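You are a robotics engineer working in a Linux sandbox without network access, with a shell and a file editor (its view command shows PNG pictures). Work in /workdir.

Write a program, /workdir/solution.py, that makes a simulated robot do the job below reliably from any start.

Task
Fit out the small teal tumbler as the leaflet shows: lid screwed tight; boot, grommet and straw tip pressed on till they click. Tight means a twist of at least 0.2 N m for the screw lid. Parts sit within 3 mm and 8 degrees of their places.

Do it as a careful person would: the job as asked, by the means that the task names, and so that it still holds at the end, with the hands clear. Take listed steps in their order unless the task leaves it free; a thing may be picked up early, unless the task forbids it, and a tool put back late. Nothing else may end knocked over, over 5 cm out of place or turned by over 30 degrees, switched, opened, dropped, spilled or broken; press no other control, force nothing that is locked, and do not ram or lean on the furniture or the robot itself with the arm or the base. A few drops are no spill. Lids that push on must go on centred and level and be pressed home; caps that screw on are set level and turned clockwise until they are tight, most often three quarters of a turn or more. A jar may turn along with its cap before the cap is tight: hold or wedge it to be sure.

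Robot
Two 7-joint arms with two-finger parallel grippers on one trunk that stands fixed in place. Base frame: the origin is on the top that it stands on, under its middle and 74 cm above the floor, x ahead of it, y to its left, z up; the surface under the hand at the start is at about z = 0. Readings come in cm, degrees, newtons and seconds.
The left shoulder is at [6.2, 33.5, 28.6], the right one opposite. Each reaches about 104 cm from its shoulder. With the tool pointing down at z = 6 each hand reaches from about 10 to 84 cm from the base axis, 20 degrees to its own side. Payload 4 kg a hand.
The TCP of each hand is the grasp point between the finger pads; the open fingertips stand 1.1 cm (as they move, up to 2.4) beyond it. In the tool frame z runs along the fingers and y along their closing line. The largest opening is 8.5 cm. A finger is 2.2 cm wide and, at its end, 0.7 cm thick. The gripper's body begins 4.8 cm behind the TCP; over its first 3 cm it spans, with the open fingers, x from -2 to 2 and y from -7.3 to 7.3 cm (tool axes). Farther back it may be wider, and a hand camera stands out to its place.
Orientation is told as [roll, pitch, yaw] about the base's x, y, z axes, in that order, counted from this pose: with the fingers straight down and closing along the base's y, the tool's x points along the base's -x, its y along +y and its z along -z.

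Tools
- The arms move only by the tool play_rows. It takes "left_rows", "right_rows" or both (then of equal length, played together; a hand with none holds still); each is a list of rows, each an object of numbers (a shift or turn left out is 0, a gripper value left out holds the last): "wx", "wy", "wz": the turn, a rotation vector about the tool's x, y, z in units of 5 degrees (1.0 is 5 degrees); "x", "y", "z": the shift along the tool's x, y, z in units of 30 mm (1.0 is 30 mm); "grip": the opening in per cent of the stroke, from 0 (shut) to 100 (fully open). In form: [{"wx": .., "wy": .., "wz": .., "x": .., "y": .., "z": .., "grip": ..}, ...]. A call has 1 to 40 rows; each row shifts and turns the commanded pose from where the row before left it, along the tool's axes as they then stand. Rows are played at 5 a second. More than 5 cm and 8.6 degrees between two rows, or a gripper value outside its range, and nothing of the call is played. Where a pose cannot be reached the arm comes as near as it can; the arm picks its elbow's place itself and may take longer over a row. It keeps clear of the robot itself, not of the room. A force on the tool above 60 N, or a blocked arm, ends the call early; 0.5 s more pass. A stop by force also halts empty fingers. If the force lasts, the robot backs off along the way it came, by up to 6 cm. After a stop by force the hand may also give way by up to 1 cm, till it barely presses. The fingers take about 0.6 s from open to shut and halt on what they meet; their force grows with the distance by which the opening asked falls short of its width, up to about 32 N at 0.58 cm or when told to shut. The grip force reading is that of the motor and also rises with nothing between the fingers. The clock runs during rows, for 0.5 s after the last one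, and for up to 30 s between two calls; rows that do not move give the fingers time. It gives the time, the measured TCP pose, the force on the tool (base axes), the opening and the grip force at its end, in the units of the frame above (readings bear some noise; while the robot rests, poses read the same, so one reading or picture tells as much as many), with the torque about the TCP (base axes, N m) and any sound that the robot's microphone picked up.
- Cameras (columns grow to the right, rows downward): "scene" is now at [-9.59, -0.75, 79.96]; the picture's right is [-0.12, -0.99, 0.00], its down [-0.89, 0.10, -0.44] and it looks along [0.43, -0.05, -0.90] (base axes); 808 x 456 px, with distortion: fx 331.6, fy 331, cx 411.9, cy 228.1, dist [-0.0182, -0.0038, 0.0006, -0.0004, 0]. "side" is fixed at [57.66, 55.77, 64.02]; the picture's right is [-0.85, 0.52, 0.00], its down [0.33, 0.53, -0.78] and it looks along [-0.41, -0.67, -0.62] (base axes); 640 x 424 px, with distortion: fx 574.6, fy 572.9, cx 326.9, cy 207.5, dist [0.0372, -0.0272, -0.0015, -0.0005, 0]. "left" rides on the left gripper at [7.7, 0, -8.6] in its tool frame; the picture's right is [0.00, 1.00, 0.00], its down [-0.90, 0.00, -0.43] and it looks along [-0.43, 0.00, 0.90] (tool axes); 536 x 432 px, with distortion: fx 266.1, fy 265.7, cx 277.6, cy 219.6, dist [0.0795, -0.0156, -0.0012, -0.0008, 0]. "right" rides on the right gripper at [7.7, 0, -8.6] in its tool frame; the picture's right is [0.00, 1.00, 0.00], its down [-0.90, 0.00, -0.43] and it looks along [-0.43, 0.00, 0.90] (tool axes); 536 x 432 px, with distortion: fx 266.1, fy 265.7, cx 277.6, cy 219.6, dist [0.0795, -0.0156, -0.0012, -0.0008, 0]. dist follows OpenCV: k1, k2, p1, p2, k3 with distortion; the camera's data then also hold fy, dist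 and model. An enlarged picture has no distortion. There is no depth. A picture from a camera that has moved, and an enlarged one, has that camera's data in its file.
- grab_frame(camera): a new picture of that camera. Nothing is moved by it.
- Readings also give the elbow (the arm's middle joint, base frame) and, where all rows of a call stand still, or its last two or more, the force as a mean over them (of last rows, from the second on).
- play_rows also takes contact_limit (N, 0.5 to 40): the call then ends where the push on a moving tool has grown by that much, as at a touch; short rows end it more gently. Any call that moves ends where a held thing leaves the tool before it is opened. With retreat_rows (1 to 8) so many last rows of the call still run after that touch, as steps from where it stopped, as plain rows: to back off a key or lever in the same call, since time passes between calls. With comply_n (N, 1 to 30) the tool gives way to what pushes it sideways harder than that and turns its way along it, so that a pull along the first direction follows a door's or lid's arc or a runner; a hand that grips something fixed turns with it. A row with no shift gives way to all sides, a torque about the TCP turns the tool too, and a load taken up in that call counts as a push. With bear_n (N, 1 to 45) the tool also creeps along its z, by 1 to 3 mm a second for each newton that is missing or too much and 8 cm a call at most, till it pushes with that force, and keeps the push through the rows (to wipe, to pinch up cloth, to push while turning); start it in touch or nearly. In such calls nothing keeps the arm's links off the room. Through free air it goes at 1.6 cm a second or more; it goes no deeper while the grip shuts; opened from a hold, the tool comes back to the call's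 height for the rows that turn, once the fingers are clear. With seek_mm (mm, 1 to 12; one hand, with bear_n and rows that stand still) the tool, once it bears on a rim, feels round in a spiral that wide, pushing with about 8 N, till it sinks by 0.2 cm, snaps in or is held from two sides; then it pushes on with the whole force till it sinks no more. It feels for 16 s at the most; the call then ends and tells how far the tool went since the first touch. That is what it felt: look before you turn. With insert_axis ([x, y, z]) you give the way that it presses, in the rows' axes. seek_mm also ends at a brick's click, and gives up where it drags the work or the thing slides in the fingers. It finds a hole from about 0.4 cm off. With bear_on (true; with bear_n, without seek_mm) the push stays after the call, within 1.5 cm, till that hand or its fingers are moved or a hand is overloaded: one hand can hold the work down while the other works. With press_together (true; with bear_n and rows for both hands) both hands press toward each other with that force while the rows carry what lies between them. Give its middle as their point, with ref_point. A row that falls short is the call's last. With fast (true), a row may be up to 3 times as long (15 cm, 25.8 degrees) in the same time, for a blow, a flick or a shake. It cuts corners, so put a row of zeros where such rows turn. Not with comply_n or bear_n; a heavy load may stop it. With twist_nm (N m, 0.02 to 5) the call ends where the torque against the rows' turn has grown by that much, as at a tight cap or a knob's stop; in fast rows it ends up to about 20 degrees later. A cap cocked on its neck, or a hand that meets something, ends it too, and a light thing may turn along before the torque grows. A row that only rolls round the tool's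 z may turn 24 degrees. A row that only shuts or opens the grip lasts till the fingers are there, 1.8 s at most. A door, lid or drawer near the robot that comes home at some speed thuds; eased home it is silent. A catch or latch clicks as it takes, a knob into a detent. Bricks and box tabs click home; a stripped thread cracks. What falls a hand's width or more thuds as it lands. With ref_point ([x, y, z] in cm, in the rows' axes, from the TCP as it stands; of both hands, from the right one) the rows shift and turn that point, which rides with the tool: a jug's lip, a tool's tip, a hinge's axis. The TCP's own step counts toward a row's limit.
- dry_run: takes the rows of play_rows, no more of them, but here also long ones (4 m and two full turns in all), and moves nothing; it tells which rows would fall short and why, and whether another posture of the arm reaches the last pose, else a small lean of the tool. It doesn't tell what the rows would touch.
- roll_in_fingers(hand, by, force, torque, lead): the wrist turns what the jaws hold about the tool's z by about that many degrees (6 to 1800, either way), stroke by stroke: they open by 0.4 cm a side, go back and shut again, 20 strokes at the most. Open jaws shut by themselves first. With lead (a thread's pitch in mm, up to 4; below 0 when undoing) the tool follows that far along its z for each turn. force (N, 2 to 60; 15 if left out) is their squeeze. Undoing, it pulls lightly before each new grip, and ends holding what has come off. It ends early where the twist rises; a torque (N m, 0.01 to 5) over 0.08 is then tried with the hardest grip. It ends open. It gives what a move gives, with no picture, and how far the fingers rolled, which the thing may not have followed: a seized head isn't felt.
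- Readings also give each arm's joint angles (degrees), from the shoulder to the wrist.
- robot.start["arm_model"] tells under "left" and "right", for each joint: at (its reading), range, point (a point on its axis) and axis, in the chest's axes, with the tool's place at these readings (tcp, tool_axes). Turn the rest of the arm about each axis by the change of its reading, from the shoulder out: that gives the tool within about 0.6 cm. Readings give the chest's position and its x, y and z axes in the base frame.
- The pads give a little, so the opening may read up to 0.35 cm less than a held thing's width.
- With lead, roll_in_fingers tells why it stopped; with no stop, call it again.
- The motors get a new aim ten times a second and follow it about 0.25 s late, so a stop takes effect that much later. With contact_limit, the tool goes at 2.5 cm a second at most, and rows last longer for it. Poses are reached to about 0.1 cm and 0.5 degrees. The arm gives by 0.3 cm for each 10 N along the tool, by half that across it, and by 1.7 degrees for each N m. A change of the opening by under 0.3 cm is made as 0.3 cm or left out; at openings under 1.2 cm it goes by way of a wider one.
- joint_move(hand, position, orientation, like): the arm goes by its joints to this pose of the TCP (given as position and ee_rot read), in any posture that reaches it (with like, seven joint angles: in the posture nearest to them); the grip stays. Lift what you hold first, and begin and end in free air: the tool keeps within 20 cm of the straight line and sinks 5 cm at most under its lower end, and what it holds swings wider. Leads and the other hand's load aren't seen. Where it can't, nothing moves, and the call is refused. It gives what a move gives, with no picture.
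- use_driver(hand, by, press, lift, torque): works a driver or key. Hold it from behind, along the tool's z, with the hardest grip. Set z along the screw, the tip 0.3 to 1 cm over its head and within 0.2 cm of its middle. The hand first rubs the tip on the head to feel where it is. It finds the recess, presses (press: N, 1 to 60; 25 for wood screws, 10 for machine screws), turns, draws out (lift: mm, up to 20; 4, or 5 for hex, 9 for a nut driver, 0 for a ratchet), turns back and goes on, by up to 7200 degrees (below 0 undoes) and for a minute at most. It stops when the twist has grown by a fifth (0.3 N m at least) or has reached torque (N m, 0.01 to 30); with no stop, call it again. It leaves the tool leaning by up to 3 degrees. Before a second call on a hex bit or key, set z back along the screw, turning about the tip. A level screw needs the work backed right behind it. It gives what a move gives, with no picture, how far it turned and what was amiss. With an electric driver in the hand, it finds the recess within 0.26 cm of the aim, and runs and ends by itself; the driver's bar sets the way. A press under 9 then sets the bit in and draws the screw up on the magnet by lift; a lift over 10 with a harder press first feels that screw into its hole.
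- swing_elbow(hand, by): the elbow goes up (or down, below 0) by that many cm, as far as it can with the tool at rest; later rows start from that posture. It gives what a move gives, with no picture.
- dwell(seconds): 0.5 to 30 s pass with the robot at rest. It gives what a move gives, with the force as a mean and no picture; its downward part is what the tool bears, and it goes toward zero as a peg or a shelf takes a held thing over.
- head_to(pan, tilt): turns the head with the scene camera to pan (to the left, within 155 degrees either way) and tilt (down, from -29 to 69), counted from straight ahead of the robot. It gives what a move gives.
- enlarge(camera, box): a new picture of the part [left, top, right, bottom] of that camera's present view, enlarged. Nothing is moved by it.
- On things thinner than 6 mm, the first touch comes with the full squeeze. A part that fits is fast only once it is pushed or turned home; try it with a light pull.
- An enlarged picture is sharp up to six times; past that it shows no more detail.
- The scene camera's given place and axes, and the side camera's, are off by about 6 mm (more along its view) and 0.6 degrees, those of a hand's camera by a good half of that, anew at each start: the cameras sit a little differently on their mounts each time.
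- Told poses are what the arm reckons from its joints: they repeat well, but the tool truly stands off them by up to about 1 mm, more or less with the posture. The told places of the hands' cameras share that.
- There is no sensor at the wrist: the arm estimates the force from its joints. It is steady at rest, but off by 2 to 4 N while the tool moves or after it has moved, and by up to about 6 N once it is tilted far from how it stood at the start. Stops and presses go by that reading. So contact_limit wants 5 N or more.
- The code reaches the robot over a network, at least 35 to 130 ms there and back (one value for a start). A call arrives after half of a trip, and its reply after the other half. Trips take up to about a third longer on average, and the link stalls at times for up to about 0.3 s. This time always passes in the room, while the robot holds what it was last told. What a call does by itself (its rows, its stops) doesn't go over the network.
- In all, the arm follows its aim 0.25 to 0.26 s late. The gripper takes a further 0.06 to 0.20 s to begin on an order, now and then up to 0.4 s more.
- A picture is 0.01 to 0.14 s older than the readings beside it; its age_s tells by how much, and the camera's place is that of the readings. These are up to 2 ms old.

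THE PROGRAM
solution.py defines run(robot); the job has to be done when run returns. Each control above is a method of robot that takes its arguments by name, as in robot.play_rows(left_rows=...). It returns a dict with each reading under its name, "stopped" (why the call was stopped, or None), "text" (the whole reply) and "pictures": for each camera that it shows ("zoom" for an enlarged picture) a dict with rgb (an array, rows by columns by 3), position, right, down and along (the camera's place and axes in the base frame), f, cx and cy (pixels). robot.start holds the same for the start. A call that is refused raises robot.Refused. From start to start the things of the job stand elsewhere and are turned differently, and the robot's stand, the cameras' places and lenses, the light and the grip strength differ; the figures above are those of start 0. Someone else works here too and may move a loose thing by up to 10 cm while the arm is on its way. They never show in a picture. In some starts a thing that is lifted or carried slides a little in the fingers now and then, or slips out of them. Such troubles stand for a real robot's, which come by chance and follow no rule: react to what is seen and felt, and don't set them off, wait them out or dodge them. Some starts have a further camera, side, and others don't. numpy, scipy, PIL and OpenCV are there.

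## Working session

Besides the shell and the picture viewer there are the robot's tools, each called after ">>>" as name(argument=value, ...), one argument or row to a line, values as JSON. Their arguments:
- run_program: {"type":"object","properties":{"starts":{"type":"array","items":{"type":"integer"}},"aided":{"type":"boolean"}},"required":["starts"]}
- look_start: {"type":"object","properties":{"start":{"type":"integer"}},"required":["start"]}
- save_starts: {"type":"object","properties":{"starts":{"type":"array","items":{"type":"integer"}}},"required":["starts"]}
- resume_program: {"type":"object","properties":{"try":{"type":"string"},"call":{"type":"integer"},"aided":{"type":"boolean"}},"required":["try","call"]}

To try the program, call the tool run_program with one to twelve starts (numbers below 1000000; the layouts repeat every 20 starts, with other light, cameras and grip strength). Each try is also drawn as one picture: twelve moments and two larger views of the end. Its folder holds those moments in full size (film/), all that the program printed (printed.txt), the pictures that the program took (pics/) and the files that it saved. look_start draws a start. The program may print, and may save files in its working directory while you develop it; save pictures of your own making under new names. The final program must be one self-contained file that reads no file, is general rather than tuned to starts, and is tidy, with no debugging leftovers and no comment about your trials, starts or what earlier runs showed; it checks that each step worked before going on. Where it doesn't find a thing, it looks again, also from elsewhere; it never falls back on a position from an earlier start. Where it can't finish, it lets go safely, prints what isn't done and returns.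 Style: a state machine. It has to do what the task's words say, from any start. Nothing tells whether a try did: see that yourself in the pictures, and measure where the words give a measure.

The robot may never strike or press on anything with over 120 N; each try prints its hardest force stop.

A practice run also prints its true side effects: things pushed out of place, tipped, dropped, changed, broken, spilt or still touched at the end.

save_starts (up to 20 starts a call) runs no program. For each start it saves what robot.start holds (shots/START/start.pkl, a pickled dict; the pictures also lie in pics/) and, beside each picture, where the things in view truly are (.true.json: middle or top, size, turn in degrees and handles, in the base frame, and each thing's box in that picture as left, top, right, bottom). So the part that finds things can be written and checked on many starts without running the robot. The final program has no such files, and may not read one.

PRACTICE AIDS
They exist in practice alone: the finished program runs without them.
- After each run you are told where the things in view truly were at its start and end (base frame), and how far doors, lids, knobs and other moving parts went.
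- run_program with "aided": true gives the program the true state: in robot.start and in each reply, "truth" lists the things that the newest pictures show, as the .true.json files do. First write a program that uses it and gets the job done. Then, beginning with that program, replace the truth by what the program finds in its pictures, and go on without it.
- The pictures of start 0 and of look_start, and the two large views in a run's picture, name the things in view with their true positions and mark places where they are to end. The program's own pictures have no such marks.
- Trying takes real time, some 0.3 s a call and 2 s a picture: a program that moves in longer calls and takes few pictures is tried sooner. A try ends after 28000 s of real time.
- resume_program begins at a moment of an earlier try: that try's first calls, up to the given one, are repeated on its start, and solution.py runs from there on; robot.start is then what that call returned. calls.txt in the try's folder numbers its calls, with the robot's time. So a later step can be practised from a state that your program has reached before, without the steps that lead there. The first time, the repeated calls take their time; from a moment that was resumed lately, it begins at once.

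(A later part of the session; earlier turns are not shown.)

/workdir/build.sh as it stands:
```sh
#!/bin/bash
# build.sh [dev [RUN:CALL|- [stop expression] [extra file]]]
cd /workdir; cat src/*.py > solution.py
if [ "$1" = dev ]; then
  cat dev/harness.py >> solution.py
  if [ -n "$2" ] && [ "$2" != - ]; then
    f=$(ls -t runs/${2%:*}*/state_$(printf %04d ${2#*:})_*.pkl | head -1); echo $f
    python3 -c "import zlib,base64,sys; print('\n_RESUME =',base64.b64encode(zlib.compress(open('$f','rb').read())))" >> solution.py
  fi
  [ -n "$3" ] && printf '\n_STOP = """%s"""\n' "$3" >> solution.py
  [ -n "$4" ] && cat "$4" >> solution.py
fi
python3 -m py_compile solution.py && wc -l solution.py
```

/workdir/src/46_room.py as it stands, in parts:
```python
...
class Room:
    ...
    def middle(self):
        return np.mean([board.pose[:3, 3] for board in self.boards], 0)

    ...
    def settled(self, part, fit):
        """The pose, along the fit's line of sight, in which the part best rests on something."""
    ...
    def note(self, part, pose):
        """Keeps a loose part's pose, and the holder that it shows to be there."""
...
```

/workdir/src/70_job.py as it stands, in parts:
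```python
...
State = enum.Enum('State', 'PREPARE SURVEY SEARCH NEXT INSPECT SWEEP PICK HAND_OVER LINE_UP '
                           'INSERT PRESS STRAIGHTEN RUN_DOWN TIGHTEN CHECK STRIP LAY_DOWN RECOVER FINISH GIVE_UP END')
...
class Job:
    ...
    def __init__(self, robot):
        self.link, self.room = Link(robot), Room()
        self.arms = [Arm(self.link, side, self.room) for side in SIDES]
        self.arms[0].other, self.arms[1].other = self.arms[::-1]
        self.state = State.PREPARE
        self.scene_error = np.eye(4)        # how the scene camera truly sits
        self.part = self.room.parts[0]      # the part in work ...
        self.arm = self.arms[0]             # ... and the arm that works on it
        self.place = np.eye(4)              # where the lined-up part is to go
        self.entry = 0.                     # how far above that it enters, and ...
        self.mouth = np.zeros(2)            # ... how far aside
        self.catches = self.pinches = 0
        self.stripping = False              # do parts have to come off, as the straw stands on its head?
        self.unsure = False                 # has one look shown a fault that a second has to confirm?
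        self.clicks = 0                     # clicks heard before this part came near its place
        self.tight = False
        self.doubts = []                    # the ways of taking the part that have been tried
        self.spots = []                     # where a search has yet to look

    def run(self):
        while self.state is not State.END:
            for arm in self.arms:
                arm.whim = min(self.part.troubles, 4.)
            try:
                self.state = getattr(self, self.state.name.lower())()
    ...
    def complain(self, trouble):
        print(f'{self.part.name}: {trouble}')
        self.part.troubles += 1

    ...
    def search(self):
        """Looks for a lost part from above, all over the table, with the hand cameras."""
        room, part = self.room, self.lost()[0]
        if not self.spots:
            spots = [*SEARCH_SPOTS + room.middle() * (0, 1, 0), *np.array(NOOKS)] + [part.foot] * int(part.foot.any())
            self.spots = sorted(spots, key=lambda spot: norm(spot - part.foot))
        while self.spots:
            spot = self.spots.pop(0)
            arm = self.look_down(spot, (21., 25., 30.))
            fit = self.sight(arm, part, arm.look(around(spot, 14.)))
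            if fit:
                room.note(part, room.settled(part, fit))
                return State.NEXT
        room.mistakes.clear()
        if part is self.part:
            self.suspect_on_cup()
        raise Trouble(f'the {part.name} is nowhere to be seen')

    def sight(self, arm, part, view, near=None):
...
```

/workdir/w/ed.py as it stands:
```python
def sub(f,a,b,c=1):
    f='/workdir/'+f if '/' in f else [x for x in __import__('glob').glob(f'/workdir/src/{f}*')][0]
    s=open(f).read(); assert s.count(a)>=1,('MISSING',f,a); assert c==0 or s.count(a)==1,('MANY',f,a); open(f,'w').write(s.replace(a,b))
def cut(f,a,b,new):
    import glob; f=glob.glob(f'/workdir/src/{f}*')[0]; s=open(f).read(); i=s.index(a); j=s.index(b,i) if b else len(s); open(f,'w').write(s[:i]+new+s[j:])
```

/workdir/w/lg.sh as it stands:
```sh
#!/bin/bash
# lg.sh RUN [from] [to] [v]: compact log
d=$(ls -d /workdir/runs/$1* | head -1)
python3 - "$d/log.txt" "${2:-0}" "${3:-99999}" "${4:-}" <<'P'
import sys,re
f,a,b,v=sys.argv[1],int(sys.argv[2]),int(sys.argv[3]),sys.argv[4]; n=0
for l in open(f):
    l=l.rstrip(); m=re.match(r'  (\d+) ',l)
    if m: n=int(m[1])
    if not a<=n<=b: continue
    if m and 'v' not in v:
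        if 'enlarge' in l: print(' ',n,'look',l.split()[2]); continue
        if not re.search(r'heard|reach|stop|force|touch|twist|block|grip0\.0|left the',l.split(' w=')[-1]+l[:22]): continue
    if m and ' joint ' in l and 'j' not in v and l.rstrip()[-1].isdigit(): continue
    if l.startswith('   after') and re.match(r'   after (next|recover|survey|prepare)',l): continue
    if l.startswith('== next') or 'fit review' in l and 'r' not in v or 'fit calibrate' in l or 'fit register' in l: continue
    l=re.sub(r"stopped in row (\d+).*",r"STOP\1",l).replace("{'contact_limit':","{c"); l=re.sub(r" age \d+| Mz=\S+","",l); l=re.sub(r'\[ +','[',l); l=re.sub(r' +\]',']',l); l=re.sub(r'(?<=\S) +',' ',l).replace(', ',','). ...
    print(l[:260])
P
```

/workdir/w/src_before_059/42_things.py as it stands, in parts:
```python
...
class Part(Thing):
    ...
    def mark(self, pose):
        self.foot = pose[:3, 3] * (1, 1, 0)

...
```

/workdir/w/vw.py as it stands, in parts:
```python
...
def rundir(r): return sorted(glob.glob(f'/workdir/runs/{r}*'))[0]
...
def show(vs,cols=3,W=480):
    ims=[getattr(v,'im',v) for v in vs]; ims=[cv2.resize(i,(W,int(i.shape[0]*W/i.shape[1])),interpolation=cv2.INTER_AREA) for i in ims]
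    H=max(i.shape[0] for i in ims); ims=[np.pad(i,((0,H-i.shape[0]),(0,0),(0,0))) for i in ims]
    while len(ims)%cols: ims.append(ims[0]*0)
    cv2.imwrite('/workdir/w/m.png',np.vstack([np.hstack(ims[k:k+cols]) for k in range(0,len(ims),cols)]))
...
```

```bash
cd /workdir && w/lg.sh 060_start660 170 272 | grep -v "survey 0\|settled\|board" | cut -c1-190 | head -120
```

```text
  179 look right
     fit look_for:seal score 0.93 shown 1.00 step [0.08 -0.02 0.04] [-0.16 -0.04 -0.01]
     look_for 0.81 seal at [20.25 24.89 3.04] err [0.05 -0.11 0.14] tilt 1.2/0
   after inspect cpu 1.5: seal at [20.23 24.92 2.95] err [0.03 -0.08 0.05] tilt 0.0/0
== pick seal [179]
  182 look right
     fit pick:seal score 0.92 shown 0.83 step [-0.02 0.03 0.01] [0. 0. -0.]
  185 r grip0.0 t=310.8 p=[18.46,23.97,5.33] r=[0.2,0.0,119.3] F=[-0.1,0.3,-0.3] w=1.12 T[20.2,24.9,3.0]/1 T[21.4,-1.7,6.8]/0
   after pick cpu 0.3: seal at [20.22 24.97 7.01] err [0.02 0.07 0.01] tilt 0.0/1
== line_up seal [186]
  191 look right
     fit see_hold score 0.77 shown 0.66 step [0.02 0.08 -0.01] [-1.16 0.09 0.11]
     fit see_hold score 0.80 shown 0.66 step [0.05 0.1 -0.11] [-1.67 0.56 0.46]
     fit cup_shift score 0.58 shown 0.37 step [0.1 -0.01 0.] [-0. -0. 0.]
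     held seal at [21.32 -1.91 17.96] err [0.02 -0.01 -0.04] tilt 1.2/2 | top handle at [20.71 -3. 8.51] err [0.11 -0.1 0.11] tilt 0.0/0
  193 look right
     fit see_hold score 0.55 shown 0.64 step [-0.12 -0.08 -0.] [0.21 0.91 -0.75]
     fit see_hold score 0.82 shown 0.63 step [0.02 -0.01 -0.52] [-3.56 0.02 0.09]
     fit cup_shift score 0.51 shown 0.29 step [-0.03 0.04 -0.] [-0. -0. 0.]
     held seal at [21.4 -1.92 15.11] err [-0. -0.02 0.01] tilt 4.7/5 | top handle at [20.68 -2.96 8.51] err [0.08 -0.06 0.11] tilt 0.0/0
   after line_up cpu 0.6: seal at [21.4 -1.92 15.11] err [-0. -0.02 0.01] tilt 4.7/5
== insert seal [193]
  197 r n9 t=325.8 p=[19.92,-3.33,15.37] r=[-4.5,0.0,134.9] F=[1.0,1.5,0.7] w=1.04 T[21.4,-1.8,13.5]/0 T[21.5,-1.7,6.8]/0 {c 6.0} STOP5
  198 r n7 t=326.9 p=[19.86,-3.25,15.37] r=[-4.5,0.0,134.9] F=[0.1,0.1,-0.9] w=1.04 T[21.4,-1.8,13.5]/0 T[21.5,-1.6,6.8]/0 {c 6.0} STOP3
!! seal: it catches on the way in
   after insert cpu 0.0: seal at [21.47 -1.82 15.5] err [-0.03 -0.02 -0.] tilt 0.1/0
== line_up seal [199]
  202 look right
     fit see_hold score 0.76 shown 0.63 step [-0.02 -0.02 -0.] [0.05 -0.25 -0.04]
     fit see_hold score 0.76 shown 0.63 step [-0.01 -0.02 -0.03] [-0.14 -0.35 -0.07]
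     fit cup_shift score 0.60 shown 0.47 step [0.07 0.06 -0.] [0.01 -0.01 0.]
     held seal at [21.49 -1.78 17.99] err [-0.01 -0.08 -0.01] tilt 0.3/1 | top handle at [20.75 -2.9 8.51] err [0.15 -0. 0.11] tilt 0.0/0
  204 look right
     fit see_hold score 0.74 shown 0.63 step [-0.01 0.02 -0.] [0.01 -0.27 0.03]
     fit see_hold score 0.75 shown 0.63 step [-0. 0.02 -0.01] [-0.06 -0.24 0.02]
     fit cup_shift score 0.57 shown 0.32 step [-0.04 0.02 0.] [0.01 -0.01 0.]
     held seal at [21.5 -1.79 14.7] err [0. -0.09 0.] tilt 0.6/1 | top handle at [20.71 -2.89 8.51] err [0.11 0.01 0.11] tilt 0.0/0
   after line_up cpu 0.4: seal at [21.5 -1.79 14.7] err [0. -0.09 0.] tilt 0.6/1
== insert seal [204]
  208 r n9 t=336.9 p=[20.21,-3.52,15.29] r=[-4.4,0.6,149.8] F=[-1.5,0.5,1.8] w=1.04 T[21.3,-1.7,13.4]/1 T[21.5,-1.6,6.8]/0 {c 6.0} STOP5
  209 r n6 t=338.0 p=[20.19,-3.47,15.3] r=[-4.4,0.6,149.8] F=[-0.2,1.8,0.8] w=1.04 T[21.3,-1.6,13.5]/1 T[21.5,-1.6,6.8]/0 {c 6.0} STOP3
!! seal: it catches on the way in
   after insert cpu 0.0: seal at [21.43 -1.64 15.56] err [0.03 -0.04 0.06] tilt 0.4/1
== line_up seal [210]
  214 look right
     fit see_hold score 0.70 shown 0.63 step [-0.01 -0.09 -0.] [-0.16 0.43 -0.21]
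     fit see_hold score 0.68 shown 0.63 step [0.01 -0.07 -0.06] [-0.46 0.53 -0.01]
     fit cup_shift score 0.52 shown 0.49 step [0.07 0.23 0.] [0. 0. -0.]
     held seal at [21.43 -1.67 18.01] err [-0.07 0.03 0.01] tilt 0.5/1 | top handle at [20.78 -2.66 8.51] err [0.08 0.14 0.11] tilt 0.0/0
  216 look right
     fit see_hold score 0.79 shown 0.62 step [-0. 0.03 -0.] [0.13 -0.14 0.03]
     fit see_hold score 0.79 shown 0.62 step [0.01 0.03 -0.03] [-0.06 -0.22 0.04]
     fit cup_shift score 0.56 shown 0.32 step [-0. -0.02 -0.] [0. -0. -0.]
     held seal at [21.52 -1.53 14.74] err [0.02 -0.03 0.04] tilt 0.5/1 | top handle at [20.78 -2.68 8.51] err [0.08 0.12 0.11] tilt 0.0/0
   after line_up cpu 0.4: seal at [21.52 -1.53 14.74] err [0.02 -0.03 0.04] tilt 0.5/1
== insert seal [216]
  220 r n9 t=351.6 p=[22.78,-3.34,15.39] r=[-4.6,0.4,-149.9] F=[1.3,-0.2,-0.5] w=1.04 T[21.7,-1.5,13.6]/0 T[21.4,-1.5,6.8]/0 {c 6.0} STOP4
  221 r n7 t=352.6 p=[22.77,-3.29,15.41] r=[-4.6,0.4,-149.9] F=[0.7,0.9,-0.4] w=1.04 T[21.7,-1.4,13.6]/0 T[21.4,-1.5,6.8]/1 {c 6.0} STOP3
!! seal: it catches on the way in
   after insert cpu 0.0: seal at [21.65 -1.42 15.53] err [-0.05 -0.02 0.03] tilt 0.4/1
== line_up seal [222]
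  225 look right
     fit see_hold score 0.86 shown 0.63 step [-0.01 -0.01 -0.] [-0.35 -0.25 0.01]
     fit see_hold score 0.86 shown 0.63 step [-0. -0.01 -0.01] [-0.46 -0.27 -0.02]
     fit cup_shift score 0.63 shown 0.51 step [0.02 0.02 0.] [-0. 0. 0.]
     held seal at [21.53 -1.51 18.01] err [0.03 -0.01 0.01] tilt 0.4/1 | top handle at [20.8 -2.66 8.51] err [0.1 0.14 0.11] tilt 0.0/0
  227 look right
     fit see_hold score 0.73 shown 0.62 step [-0.02 0.01 -0.] [0.24 -0.18 -0.1]
     fit see_hold score 0.74 shown 0.62 step [-0.01 0.02 -0.03] [0.16 -0.05 -0.07]
     fit cup_shift score 0.61 shown 0.38 step [-0.06 -0.05 -0.] [0.02 0. -0.]
     held seal at [21.53 -1.56 14.65] err [-0.07 0.04 -0.05] tilt 0.2/0 | top handle at [20.74 -2.71 8.51] err [0.04 0.09 0.11] tilt 0.0/0
   after line_up cpu 0.4: seal at [21.53 -1.56 14.65] err [-0.07 0.04 -0.05] tilt 0.2/0
== insert seal [227]
  231 r n9 t=362.3 p=[22.18,-3.71,15.31] r=[-4.8,0.5,-165.0] F=[-0.6,0.4,1.6] w=1.04 T[21.7,-1.7,13.5]/0 T[21.5,-1.6,6.8]/0 {c 6.0} STOP5
  232 r n6 t=363.5 p=[22.18,-3.68,15.32] r=[-4.9,0.7,-165.0] F=[0.5,0.5,0.4] w=1.04 T[21.7,-1.6,13.5]/0 T[21.4,-1.5,6.8]/0 {c 6.0} STOP3
!! seal: it catches on the way in
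   after insert cpu 0.0: seal at [21.52 -1.68 15.49] err [-0.08 0.02 -0.01] tilt 0.2/1
== line_up seal [233]
  236 look right
     fit see_hold score 0.76 shown 0.63 step [0.03 -0.01 -0.] [-0.04 0.55 0.01]
     fit see_hold score 0.76 shown 0.63 step [0.03 -0.01 -0.01] [-0.07 0.72 0.19]
     fit cup_shift score 0.58 shown 0.38 step [-0.01 0.13 0.] [0.01 0.01 -0.]
     held seal at [21.5 -1.48 18.02] err [0. 0.02 0.02] tilt 0.6/1 | top handle at [20.73 -2.58 8.51] err [0.03 0.12 0.11] tilt 0.0/0
  238 look right
     fit see_hold score 0.80 shown 0.63 step [0. 0.01 -0.] [-0.05 -0.05 0.04]
     fit see_hold score 0.80 shown 0.63 step [0. 0.01 -0.] [-0.07 -0.05 0.03]
     fit cup_shift score 0.55 shown 0.27 step [0. -0.02 0.] [0. 0. 0.]
     held seal at [21.45 -1.44 14.73] err [-0.05 0.06 0.03] tilt 0.2/0 | top handle at [20.74 -2.6 8.51] err [0.04 0.1 0.11] tilt 0.0/0
   after line_up cpu 0.5: seal at [21.45 -1.44 14.73] err [-0.05 0.06 0.03] tilt 0.2/0
== insert seal [238]
  242 r n9 t=374.2 p=[23.02,-2.88,15.58] r=[-4.8,0.2,-135.3] F=[1.4,1.3,0.5] w=1.04 T[21.5,-1.4,13.8]/0 T[21.4,-1.5,6.8]/0 {c 6.0} STOP3
  243 r n8 t=375.3 p=[23.01,-2.86,15.58] r=[-4.8,0.2,-135.3] F=[0.5,0.0,0.0] w=1.04 T[21.5,-1.3,13.8]/0 T[21.4,-1.5,6.8]/0 {c 6.0} STOP3
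!! seal: it catches on the way in
   after insert cpu 0.0: seal at [21.29 -1.4 15.54] err [-0.01 -0. 0.04] tilt 0.4/1
== lay_down seal [244]
  247 r n18 t=384.6 p=[37.56,0.48,2.56] r=[-0.6,0.1,-134.9] F=[0.2,-0.2,-0.4] w=1.04 T[36.2,1.9,0.6]/4 T[21.4,-1.5,6.8]/0 {c 6.0} STOP18
   after lay_down cpu 0.3: seal at [36.14 1.92 0.61] err [0.04 0.02 0.21] tilt 4.5/0
== inspect seal [253]
  256 look right
     fit look_for:seal score 0.86 shown 1.00 step [0.03 0.04 -0.19] [0.21 0.09 3.04]
     look_for 0.75 seal at [36.14 1.97 0.39] err [0.04 0.07 -0.01] tilt 0.1/0
   after inspect cpu 1.6: seal at [36.15 1.97 0.42] err [0.05 0.07 0.02] tilt 0.0/0
== pick seal [256]
  264 look left
     fit pick:seal score 0.92 shown 0.83 step [-0.09 -0.1 0.01] [-0. 0.01 0.]
  267 l grip0.0 t=418.9 p=[37.09,0.11,2.83] r=[-0.1,-0.1,-149.3] F=[-0.5,0.8,-0.1] w=1.12 T[36.1,1.9,0.4]/1 T[21.4,-1.5,6.8]/0
   after pick cpu 0.5: seal at [36.03 1.88 4.42] err [-0.07 -0.02 0.02] tilt 0.0/1
== line_up seal [268]
  270 l joint t=425.7 p=[29.35,-1.93,22.33] r=[0.8,-2.3,164.0] F=[1.3,-1.7,-0.7] w=0.0 T[33.1,3.3,0.4]/180 T[21.4,-1.5,6.8]/0 stopped (left hand): the held thing left the tool; the commanded
   after line_up cpu 0.3: seal at [29.82 0.01 19.91] err [-3.28 -3.29 19.51] tilt 2.4/180
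!! seal: the left arm was stopped: stopped (left hand): the held thing left the tool; the commanded pose is now the measured one
== recover seal [270]
  271 l grip0.0 t=426.5 p=[29.42,-1.89,22.36] r=[0.7,-2.3,164.2] F=[1.4,-1.1,-0.6] w=0.0 T[33.1,3.3,0.4]/180 T[21.4,-1.5,6.8]/0
```

```bash
cd /workdir && w/lg.sh 060_start678 90 300 | grep -v "survey 0.* \(seal\|lid\|grommet\|straw\|daisy\|tip\)\|settled\|board\|look scene\|fit " | cut -c1-170 | head -130
```

```text
  93 look left
  96 l grip0.0 t=153.0 p=[31.45,12.36,10.15] r=[-0.1,0.1,64.1] F=[-1.5,0.6,0.5] w=6.29 T[31.5,10.9,5.9]/0 T[30.9,-1.7,6.8]/0
   after pick cpu 0.5: handle at [31.56 11.01 10.09] err [0.06 0.11 0.09] tilt 0.2/0
== line_up handle [97]
  98 l joint t=158.2 p=[22.26,10.5,21.15] r=[13.8,0.9,50.1] F=[-1.0,-0.1,0.8] w=0.0 T[6.5,7.4,3.4]/179 T[30.9,-1.7,6.8]/0 stopped (left hand): the held thing left the too
   after line_up cpu 0.5: handle at [21.25 9.75 17.01] err [14.75 2.35 13.61] tilt 13.8/179
!! handle: the left arm was stopped: stopped (left hand): the held thing left the tool; the commanded pose is now the measured one
== recover handle [98]
  99 l grip0.0 t=159.0 p=[22.29,10.54,21.1] r=[13.7,0.8,50.1] F=[-0.2,0.5,0.8] w=0.0 T[6.5,7.4,3.3]/180 T[30.9,-1.7,6.8]/0
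== survey handle [101]
  108 look left
  109 look right
     survey 0.40 handle at [37.37 -23.7 4.2] err [30.87 -31.1 0.9] tilt 90.4/180
== inspect handle [111]
  116 look right
     look_for 0.27 handle at [36.21 -19.3 2.34] err [29.71 -26.7 -0.96] tilt 27.9/180
     look_for 0.49 handle at [33.24 -18.21 5.33] err [26.74 -25.61 2.03] tilt 179.5/180
!! handle: it lies elsewhere
   after inspect cpu 34.6: handle at [33.24 -18.21 5.33] err [26.74 -25.61 2.03] tilt 179.5/180
== inspect handle [116]
  125 look left
     look_for 0.34 handle at [36.02 -19.84 2.46] err [29.52 -27.24 -0.84] tilt 36.1/180
     look_for 0.29 handle at [35.52 -20.09 2.59] err [29.02 -27.49 -0.71] tilt 36.6/180
   after inspect cpu 33.3: handle: none
!! handle: it is not where it was seen
== recover handle [125]
== survey handle [127]
  135 look left
  136 look right
== search handle [138]
  144 look left
     look_for 0.15 handle at [31.9 -16.61 5.99] err [25.4 -24.01 2.69] tilt 7.9/180
  147 look left
     look_for 0.58 handle at [33.65 -32.32 4.57] err [27.15 -39.72 1.27] tilt 90.2/180
   after search cpu 34.0: handle at [33.72 -32.5 4.23] err [27.22 -39.9 0.93] tilt 90.0/180
== inspect handle [147]
  152 look left
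     look_for 0.31 handle at [38.24 -31.59 4.35] err [31.74 -38.99 1.05] tilt 90.0/180
     look_for 0.55 handle at [38.27 -25.94 4.33] err [31.77 -33.34 1.03] tilt 89.5/180
!! handle: it lies elsewhere
   after inspect cpu 25.4: handle at [38.36 -25.91 4.24] err [31.86 -33.31 0.94] tilt 90.0/180
== inspect handle [152]
  156 look left
     look_for 0.32 handle at [39.78 -21.3 4.31] err [33.28 -28.7 1.01] tilt 90.2/180
     look_for 0.28 handle at [39.18 -25.46 4.22] err [32.68 -32.86 0.92] tilt 89.9/180
   after inspect cpu 26.5: handle: none
!! handle: it is not where it was seen
== recover handle [156]
== survey handle [158]
  167 look left
  168 look right
== search handle [170]
  174 look right
     look_for 0.43 handle at [34.4 -24.78 4.13] err [27.9 -32.18 0.83] tilt 89.6/180
   after search cpu 10.1: handle at [34.4 -24.78 4.13] err [27.9 -32.18 0.83] tilt 89.6/180
== inspect handle [174]
  183 look left
     look_for 0.24 handle at [35.84 -20.23 2.52] err [29.34 -27.63 -0.78] tilt 35.8/180
     look_for 0.39 handle at [33.08 -17.1 5.2] err [26.58 -24.5 1.9] tilt 169.2/180
   after inspect cpu 27.1: handle: none
!! handle: it is not where it was seen
== recover handle [183]
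== survey handle [185]
  194 look left
  195 look right
== search handle [197]
  202 look right
     look_for 0.25 handle at [34.18 -32.29 2.42] err [27.68 -39.69 -0.88] tilt 89.6/180
  207 look right
     look_for 0.20 handle at [36.5 -15.71 5.5] err [30. -23.11 2.2] tilt 29.2/180
  211 look right
     look_for 0.13 handle at [18.21 -56.82 0.61] err [11.71 -64.22 -2.69] tilt 34.0/180
  217 look right
     look_for handle nothing
  221 look right
     look_for 0.15 handle at [30.18 -21.24 4.24] err [23.68 -28.64 0.94] tilt 90.0/180
  230 look left
     look_for 0.10 handle at [33.72 2.72 0.61] err [27.22 -4.68 -2.69] tilt 34.3/180
  238 look right
     look_for 0.10 handle at [16.27 -58.06 0.75] err [9.77 -65.46 -2.55] tilt 49.5/180
  246 look left
     look_for 0.30 handle at [27.58 3.11 2.69] err [21.08 -4.29 -0.61] tilt 90.0/180
  249 look left
     look_for 0.19 handle at [34.45 2.47 2.61] err [27.95 -4.93 -0.69] tilt 90.0/180
  254 look left
     look_for handle nothing
  268 look right
     look_for 0.12 handle at [7.94 -39.2 3.4] err [1.44 -46.6 0.1] tilt 179.9/180
   after search cpu 82.3: handle: none
!! handle: the right arm finds no free way
== recover handle [268]
== survey handle [270]
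  281 look left
  282 look right
== search handle [284]
  290 look right
     look_for handle nothing
  299 look left
     look_for 0.16 handle at [-12.66 14.82 3.36] err [-19.16 7.42 0.06] tilt 171.4/180
```

```bash
cd /workdir && python3 - <<'E'
exec(open('w/vw.py').read())
d=rundir('060_start678')
show([cv2.imread(f'{d}/fit_{n:04d}.jpg') for n in (116,147,152,174,107,111)if os.path.exists(f'{d}/fit_{n:04d}.jpg')],3,520)
E
w/lg.sh 060_start678 300 345 | grep -v "survey 0.* \(seal\|lid\|grommet\|straw\|daisy\|tip\)\|settled\|board\|look scene\|fit " | cut -c1-170 | head -30
```

```text
  303 look left
     look_for 0.86 handle at [6.47 7.28 3.65] err [-0.03 -0.12 0.35] tilt 178.8/180
   after search cpu 11.1: handle at [6.47 7.28 3.65] err [-0.03 -0.12 0.35] tilt 178.8/180
== inspect handle [303]
  308 look left
     look_for 0.79 handle at [6.46 7.39 3.45] err [-0.04 -0.01 0.15] tilt 179.8/180
   after inspect cpu 2.7: handle at [6.46 7.39 3.45] err [-0.04 -0.01 0.15] tilt 179.8/180
== pick handle [308]
  319 look right
  322 r grip0.0 t=843.7 p=[4.88,7.73,2.32] r=[-0.6,14.9,106.5] F=[1.8,0.4,2.5] w=6.29 T[6.7,7.3,3.4]/176 T[30.9,-1.7,6.8]/0
   after pick cpu 0.6: handle at [6.35 7.25 7.49] err [-0.35 0.05 0.29] tilt 179.7/176
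== hand_over handle [323]
  324 look right
   REFUSED joint_move {hand: left,position: [35.0,19.5,19.0],orientation: [-100.0,-37.1,12.1],like: [-21.7,67.7,14.8,128.0,-63.0,104.3,-32.9]} [array([-40.2,42.3,-25.8,92
   REFUSED joint_move {hand: left,position: [32.4,23.8,27.3],orientation: [-130.3,-75.9,17.7],like: [-30.9,55.0,-5.5,110.5,-42.9,107.0,-24.2]} [array([-40.2,42.3,-25.8,92
  337 look left
  340 l grip0.0 t=879.4 p=[35.45,14.9,19.5] r=[-102.0,-34.4,13.0] F=[-1.0,-1.4,0.6] w=6.29 T[37.4,10.9,20.4]/100 T[30.9,-1.7,6.8]/0
   after hand_over cpu 3.2: handle at [37.22 11.02 20.33] err [-0.18 0.12 -0.07] tilt 99.8/100
== line_up handle [342]
```

View /workdir/w/m.png

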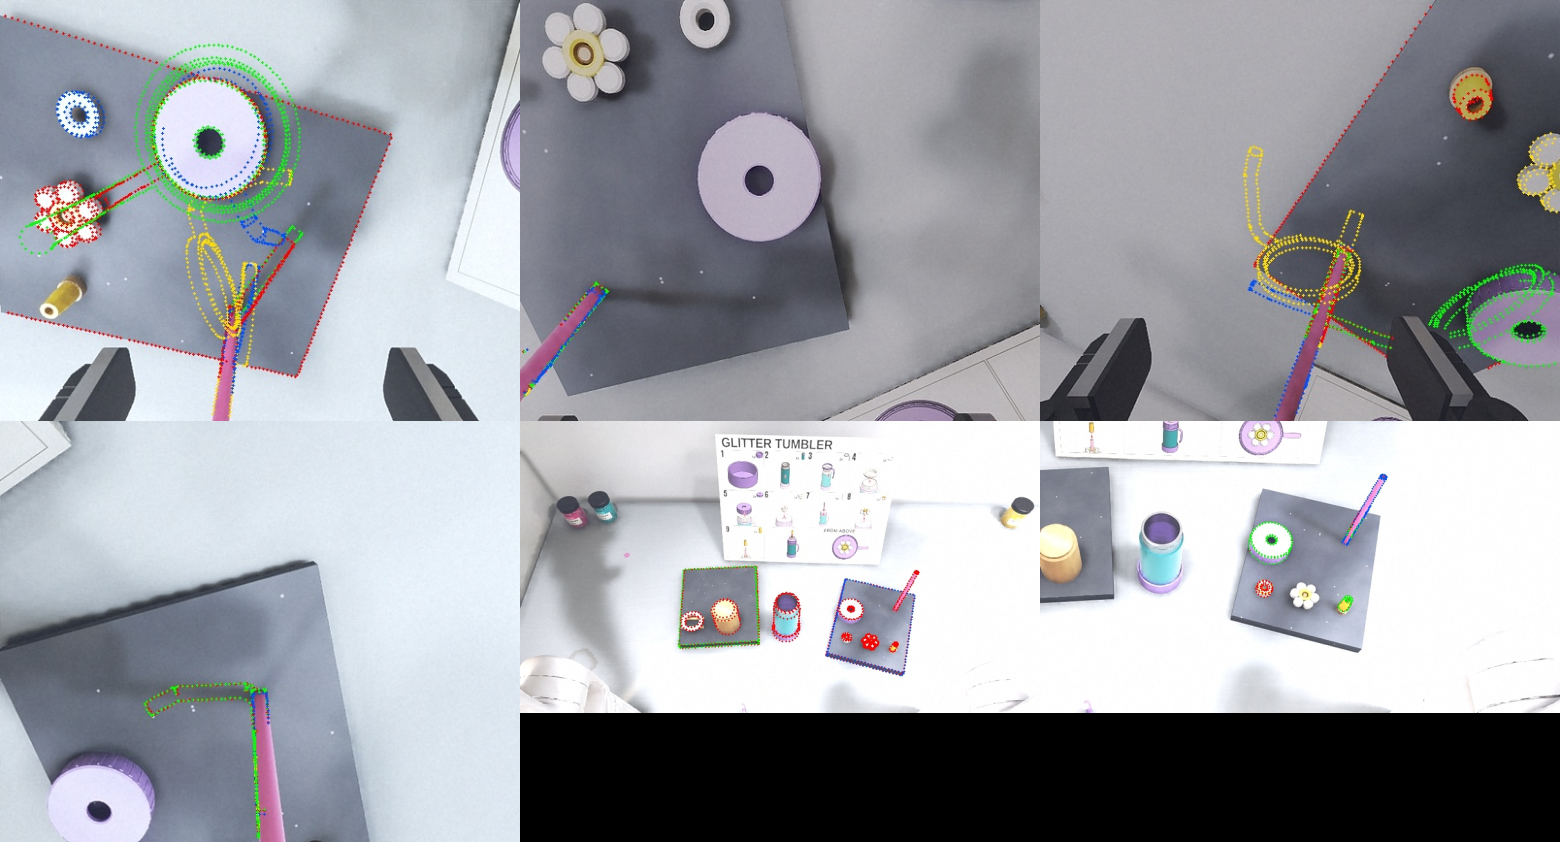

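```bash
cd /workdir && python3 - <<'E'
exec(open('w/ed.py').read())
sub('70','''        self.spots = []
        room.note(part, room.settled(part, fit))
        part.mark(part.pose)
        if norm(part.middle() - middle) > 3:
            self.complain('it lies elsewhere')
            return State.INSPECT
''','''        room.note(part, room.settled(part, fit))
        if norm(part.middle() - middle) > 3:
            self.complain('it lies elsewhere')
            return State.INSPECT
        self.spots = []
        part.mark(part.pose)
''')
E
w/lg.sh 060_start665 165 205 | grep -v "survey 0\|settled\|board" | cut -c1-190 | head -50;  w/lg.sh 060_start666 104 165 | grep -v "survey 0.* \(seal\|lid\|grommet\|straw\|daisy\|tip\)\|settled\|board\|look scene" | cut -c1-190 | head -60
```

```text
  165 look right
     fit pick:lid score 0.87 shown 1.00 step [0.04 -0.04 -0.] [0.01 -0. -0.]
  168 r grip0.0 t=270.5 p=[34.23,-13.31,4.36] r=[0.1,0.1,-90.0] F=[0.9,-1.6,-0.3] w=5.97 T[34.2,-13.4,2.8]/0 T[23.7,-3.3,6.8]/0
   after pick cpu 0.5: lid at [34.33 -13.31 6.78] err [0.03 0.19 0.08] tilt 0.1/0
== line_up lid [169]
  173 look right
     fit see_hold score 0.78 shown 0.98 step [-0.09 0.06 0.01] [0.16 0.7 0.05]
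     fit see_hold score 0.79 shown 0.98 step [-0.13 0.06 0.07] [0.16 0.22 0.16]
     fit cup_shift score 0.82 shown 0.27 step [0.02 0.04 -0.] [-0. 0. 0.]
     held lid at [23.72 -3.16 18.78] err [0.02 0.14 -0.02] tilt 0.7/0 | top seal at [23.62 -3.16 12.93] err [0.02 0.14 0.03] tilt 0.0/0
  175 look right
     fit see_hold score 0.79 shown 0.98 step [-0.01 -0.02 0.01] [0.21 0.09 0.01]
     fit see_hold score 0.77 shown 0.98 step [-0.04 -0.02 0.06] [0.04 -0.41 0.04]
     fit cup_shift score 0.82 shown 0.26 step [-0. 0. -0.] [-0. 0. -0.]
     held lid at [23.61 -3.16 18.78] err [0.01 0.14 -0.02] tilt 0.8/0 | top seal at [23.61 -3.16 12.93] err [0.01 0.14 0.03] tilt 0.0/0
   after line_up cpu 0.5: lid at [23.61 -3.16 18.78] err [0.01 0.14 -0.02] tilt 0.8/0
== insert lid [175]
  180 r n10 t=285.6 p=[23.59,-3.19,15.5] r=[0.0,0.1,-30.3] F=[0.6,-2.6,1.5] w=5.97 T[23.7,-3.2,13.9]/0 T[23.7,-3.3,6.8]/0 {c 6.0} STOP3
!! lid: it catches on the way in
   after insert cpu 0.0: lid at [23.52 -3.11 16.33] err [-0.08 0.09 0.03] tilt 0.9/0
== line_up lid [181]
  184 look right
     fit see_hold score 0.81 shown 0.98 step [-0.02 0.04 0.01] [-0.21 -0.1 -0.01]
     fit see_hold score 0.79 shown 0.98 step [-0.04 0.04 0.04] [-0.28 -0.43 -0.09]
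     fit cup_shift score 0.85 shown 0.34 step [-0.02 0.01 -0.] [-0.02 -0. 0.]
     held lid at [23.64 -3.11 18.82] err [-0.06 0.09 0.02] tilt 0.6/0 | top seal at [23.59 -3.15 12.93] err [-0.01 0.15 0.03] tilt 0.0/0
  186 look right
     fit see_hold score 0.81 shown 0.98 step [-0.01 -0.01 0.01] [-0.06 -0.05 0.02]
     fit see_hold score 0.80 shown 0.98 step [-0.02 -0.01 0.02] [-0.08 -0.26 0.04]
     fit cup_shift score 0.82 shown 0.34 step [-0. -0.01 -0.] [-0.01 -0. 0.]
     held lid at [23.66 -3.12 18.81] err [-0.04 0.08 0.01] tilt 0.5/0 | top seal at [23.59 -3.16 12.93] err [-0.01 0.14 0.03] tilt 0.0/0
   after line_up cpu 0.4: lid at [23.66 -3.12 18.81] err [-0.04 0.08 0.01] tilt 0.5/0
== insert lid [186]
  191 r n10 t=297.9 p=[23.59,-3.2,15.48] r=[0.0,0.0,0.2] F=[1.0,-2.5,0.3] w=5.97 T[23.7,-3.2,13.9]/1 T[23.7,-3.3,6.8]/0 {c 6.0} STOP4
!! lid: it catches on the way in
   after insert cpu 0.0: lid at [23.82 -3.18 16.29] err [-0.08 0.12 -0.01] tilt 0.5/1
== line_up lid [192]
  196 look right
     fit see_hold score 0.85 shown 0.99 step [0.01 -0.06 0.] [0.04 0.79 0.06]
     fit see_hold score 0.86 shown 0.99 step [0. -0.06 0.] [0.04 0.8 0.24]
     fit cup_shift score 0.80 shown 0.33 step [0.19 -0.08 -0.] [-0. 0.02 0.]
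     held lid at [23.52 -3.15 18.81] err [0.02 0.05 0.01] tilt 1.3/1 | top seal at [23.78 -3.24 12.93] err [0.08 0.06 0.03] tilt 0.0/0
  198 look right
     fit see_hold score 0.86 shown 1.00 step [0.03 -0.04 0.01] [0.01 0.06 0.03]
     fit see_hold score 0.86 shown 1.00 step [0.02 -0.04 0.02] [0.01 -0.1 0.13]
     fit cup_shift score 0.79 shown 0.34 step [-0.02 0.01 -0.] [-0. 0.01 0.]
     held lid at [23.69 -3.23 18.79] err [-0.01 0.07 -0.01] tilt 1.5/1 | top seal at [23.75 -3.23 12.93] err [0.05 0.07 0.03] tilt 0.0/0
   after line_up cpu 0.5: lid at [23.69 -3.23 18.79] err [-0.01 0.07 -0.01] tilt 1.5/1
== insert lid [198]
  203 r n10 t=314.4 p=[23.7,-2.98,14.93] r=[0.1,0.0,-89.9] F=[1.1,-2.2,1.7] w=5.97 T[23.7,-3.1,13.3]/0 T[23.7,-3.1,6.8]/0 {c 6.0} STOP7
   after pick cpu 0.6: handle at [22.81 10.7 9.91] err [-0.19 0.3 0.11] tilt 0.9/0
== line_up handle [104]
!! FORCED DROP handle [21.52 -7.78 19.09]
  108 l grip0.0 t=171.7 p=[21.5,-7.77,19.08] r=[0.0,-0.1,-75.2] F=[2.4,-0.3,-2.0] w=0.0 T[13.3,-25.2,2.4]/89 T[21.7,-7.8,6.8]/0
   after line_up cpu 0.5: handle at [21.16 -9.1 14.96] err [7.86 16.1 12.56] tilt 0.1/89
!! handle: the left arm was stopped: the held thing left the tool (forced)
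== recover handle [108]
  109 l grip0.0 t=172.4 p=[21.5,-7.78,19.08] r=[0.0,-0.1,-75.2] F=[2.2,-0.4,-2.1] w=0.0 T[13.3,-25.2,2.4]/89 T[21.7,-7.8,6.8]/0
== survey handle [111]
  119 look left
  120 look right
== check handle [122]
  127 look right
     fit cup_shift score 0.71 shown 0.87 step [0.19 0.14 0.01] [0. 0.01 0.]
     fit <genexpr>:handle score 0.27 shown 0.72 step [-0.01 -0.01 0.43] [0.04 -0.21 7.2]
     fit <genexpr>:handle score 0.32 shown 0.50 step [-0.78 0.17 -0.48] [4.48 -2.7 3.62]
     fit by_ring:ring score 0.35 shown 1.00 step [0. 0. 0.] [0.07 -0.04 -0.06]
     fit by_ring:ring score 0.34 shown 0.98 step [-0.24 -0.08 -0.62] [1.78 1.72 1.37]
     fit by_ring:ring score 0.30 shown 1.00 step [-0.01 -0.04 0.05] [1.82 -0.81 -0.25]
     fit by_ring:ring score 0.54 shown 0.16 step [0.11 0.08 -0.38] [4.47 3.78 0.41]
     look_on_cup handle: none
!! handle: it is not seen in its place
   after check cpu 11.7: handle at [23.12 -8.17 8.51] err [9.82 17.03 6.11] tilt 0.0/89
== check handle [127]
  130 look right
     fit cup_shift score 0.71 shown 0.83 step [-0.01 0.01 0.] [-0.01 0.02 0.]
     fit <genexpr>:handle score 0.29 shown 0.75 step [-0.01 -0.01 0.54] [0. -0.15 5.13]
     fit <genexpr>:handle score 0.27 shown 0.52 step [-0.67 -0.27 -0.29] [-3.61 -5.74 1.38]
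     fit by_ring:ring score 0.34 shown 1.00 step [-0.01 0. -0.02] [-0.68 0.1 0.4]
     fit by_ring:ring score 0.58 shown 0.34 step [-0.11 0.3 -0.47] [4.18 6.38 2.38]
     fit by_ring:ring score 0.32 shown 1.00 step [0.03 -0.37 -0.6] [-2.77 -2.8 5.15]
     fit by_ring:ring score 0.31 shown 0.98 step [-0.06 0.09 -0.38] [-9.98 -1.01 3.56]
     fit bow_fits:handle score 0.32 shown 0.88 step [0.01 0. -0.02] [-0.61 -0.01 -0.02]
     look_on_cup handle: none
!! handle: it is not seen in its place
   after check cpu 11.0: handle: none
== survey handle [130]
  137 look left
  138 look right
     survey 0.61 handle at [13.18 -25.6 2.48] err [-0.12 -0.4 0.08] tilt 89.4/89
     fit bow_fits:handle score 0.62 shown 0.91 step [-0. -0. 0.] [0.02 -0.01 -0.04]
== inspect handle [140]
  145 look right
     fit by_ring:ring score 0.62 shown 1.00 step [-0.01 -0.07 -0.03] [0.03 0.1 0.07]
     fit by_ring:ring score 0.62 shown 1.00 step [0.01 0.06 0.07] [-0.04 -0.12 -0.03]
     fit by_ring:ring score 0.63 shown 1.00 step [0. 0.03 0.02] [0.02 0.07 0.03]
     fit by_ring:ring score 0.61 shown 1.00 step [0.01 0.03 0.02] [0.02 0.06 0.]
     fit bow_fits:handle score 0.49 shown 1.00 step [0.01 0.01 -0.] [0.23 -0.09 -0.09]
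     fit bow_fits:handle score 0.49 shown 1.00 step [0.01 -0. 0.02] [0.14 -0.24 -0.]
     fit bow_fits:handle score 0.48 shown 1.00 step [0.01 0.05 0.] [-0.05 0.22 0.02]
     fit bow_fits:handle score 0.48 shown 1.00 step [0. 0.05 0.] [-0.03 0.3 0.01]
     fit look_for:handle score 0.46 shown 0.99 step [0.22 0.82 -0.01] [0.01 0.05 1.35]
     fit bow_fits:handle score 0.46 shown 1.00 step [-0.01 0. 0.01] [0.14 -0.05 0.03]
     look_for 0.46 handle at [13.24 -25.14 2.42] err [-0.06 0.06 0.02] tilt 88.5/89
   after inspect cpu 9.7: handle at [13.47 -24.39 3.01] err [0.17 0.81 0.61] tilt 90.0/89
== pick handle [145]
  155 look left
     fit pick:handle score 0.38 shown 0.97 step [-0.57 -0.16 -0.] [-0. -0. -1.81]
     fit pick:handle score 0.45 shown 1.00 step [-0.55 -0.52 -0.38] [2.36 0.76 -0.15]
  158 l grip0.0 t=318.5 p=[10.18,-24.22,5.24] r=[-37.9,1.3,-16.5] F=[-0.9,2.6,2.4] w=5.96 T[13.1,-25.2,3.0]/103 T[21.7,-7.8,6.8]/0
```

```bash
cd /workdir && ./build.sh && python3 w/lint.py; cp solution.py w/final_061.py; sed -n 1,30p solution.py
```

```text
2557 solution.py
unused arg hides eye 253
unused arg outline eye 268
"""Fits out the teal tumbler as its leaflet shows."""
import contextlib
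import copy
import enum
import functools
import itertools
import warnings
from types import SimpleNamespace

import cv2
import numpy as np
from numpy.linalg import inv, norm
from scipy.sparse.csgraph import dijkstra
from scipy.spatial import cKDTree
from scipy.spatial.transform import Rotation


class Trouble(Exception):
    """A step went wrong and has to be begun anew."""


SETBACKS = (Trouble, ValueError)        # the latter where a search or a plan has nothing to choose from


# --------------------------------------------------------------------------- geometry
# A pose is a 4 x 4 matrix, or a stack of them. Lengths are in cm, angles in degrees.

UP = np.array([0., 0., 1.])
HANG = np.diag([-1., 1., -1., 1.])      # the tool, fingers down, at roll = pitch = yaw = 0
```

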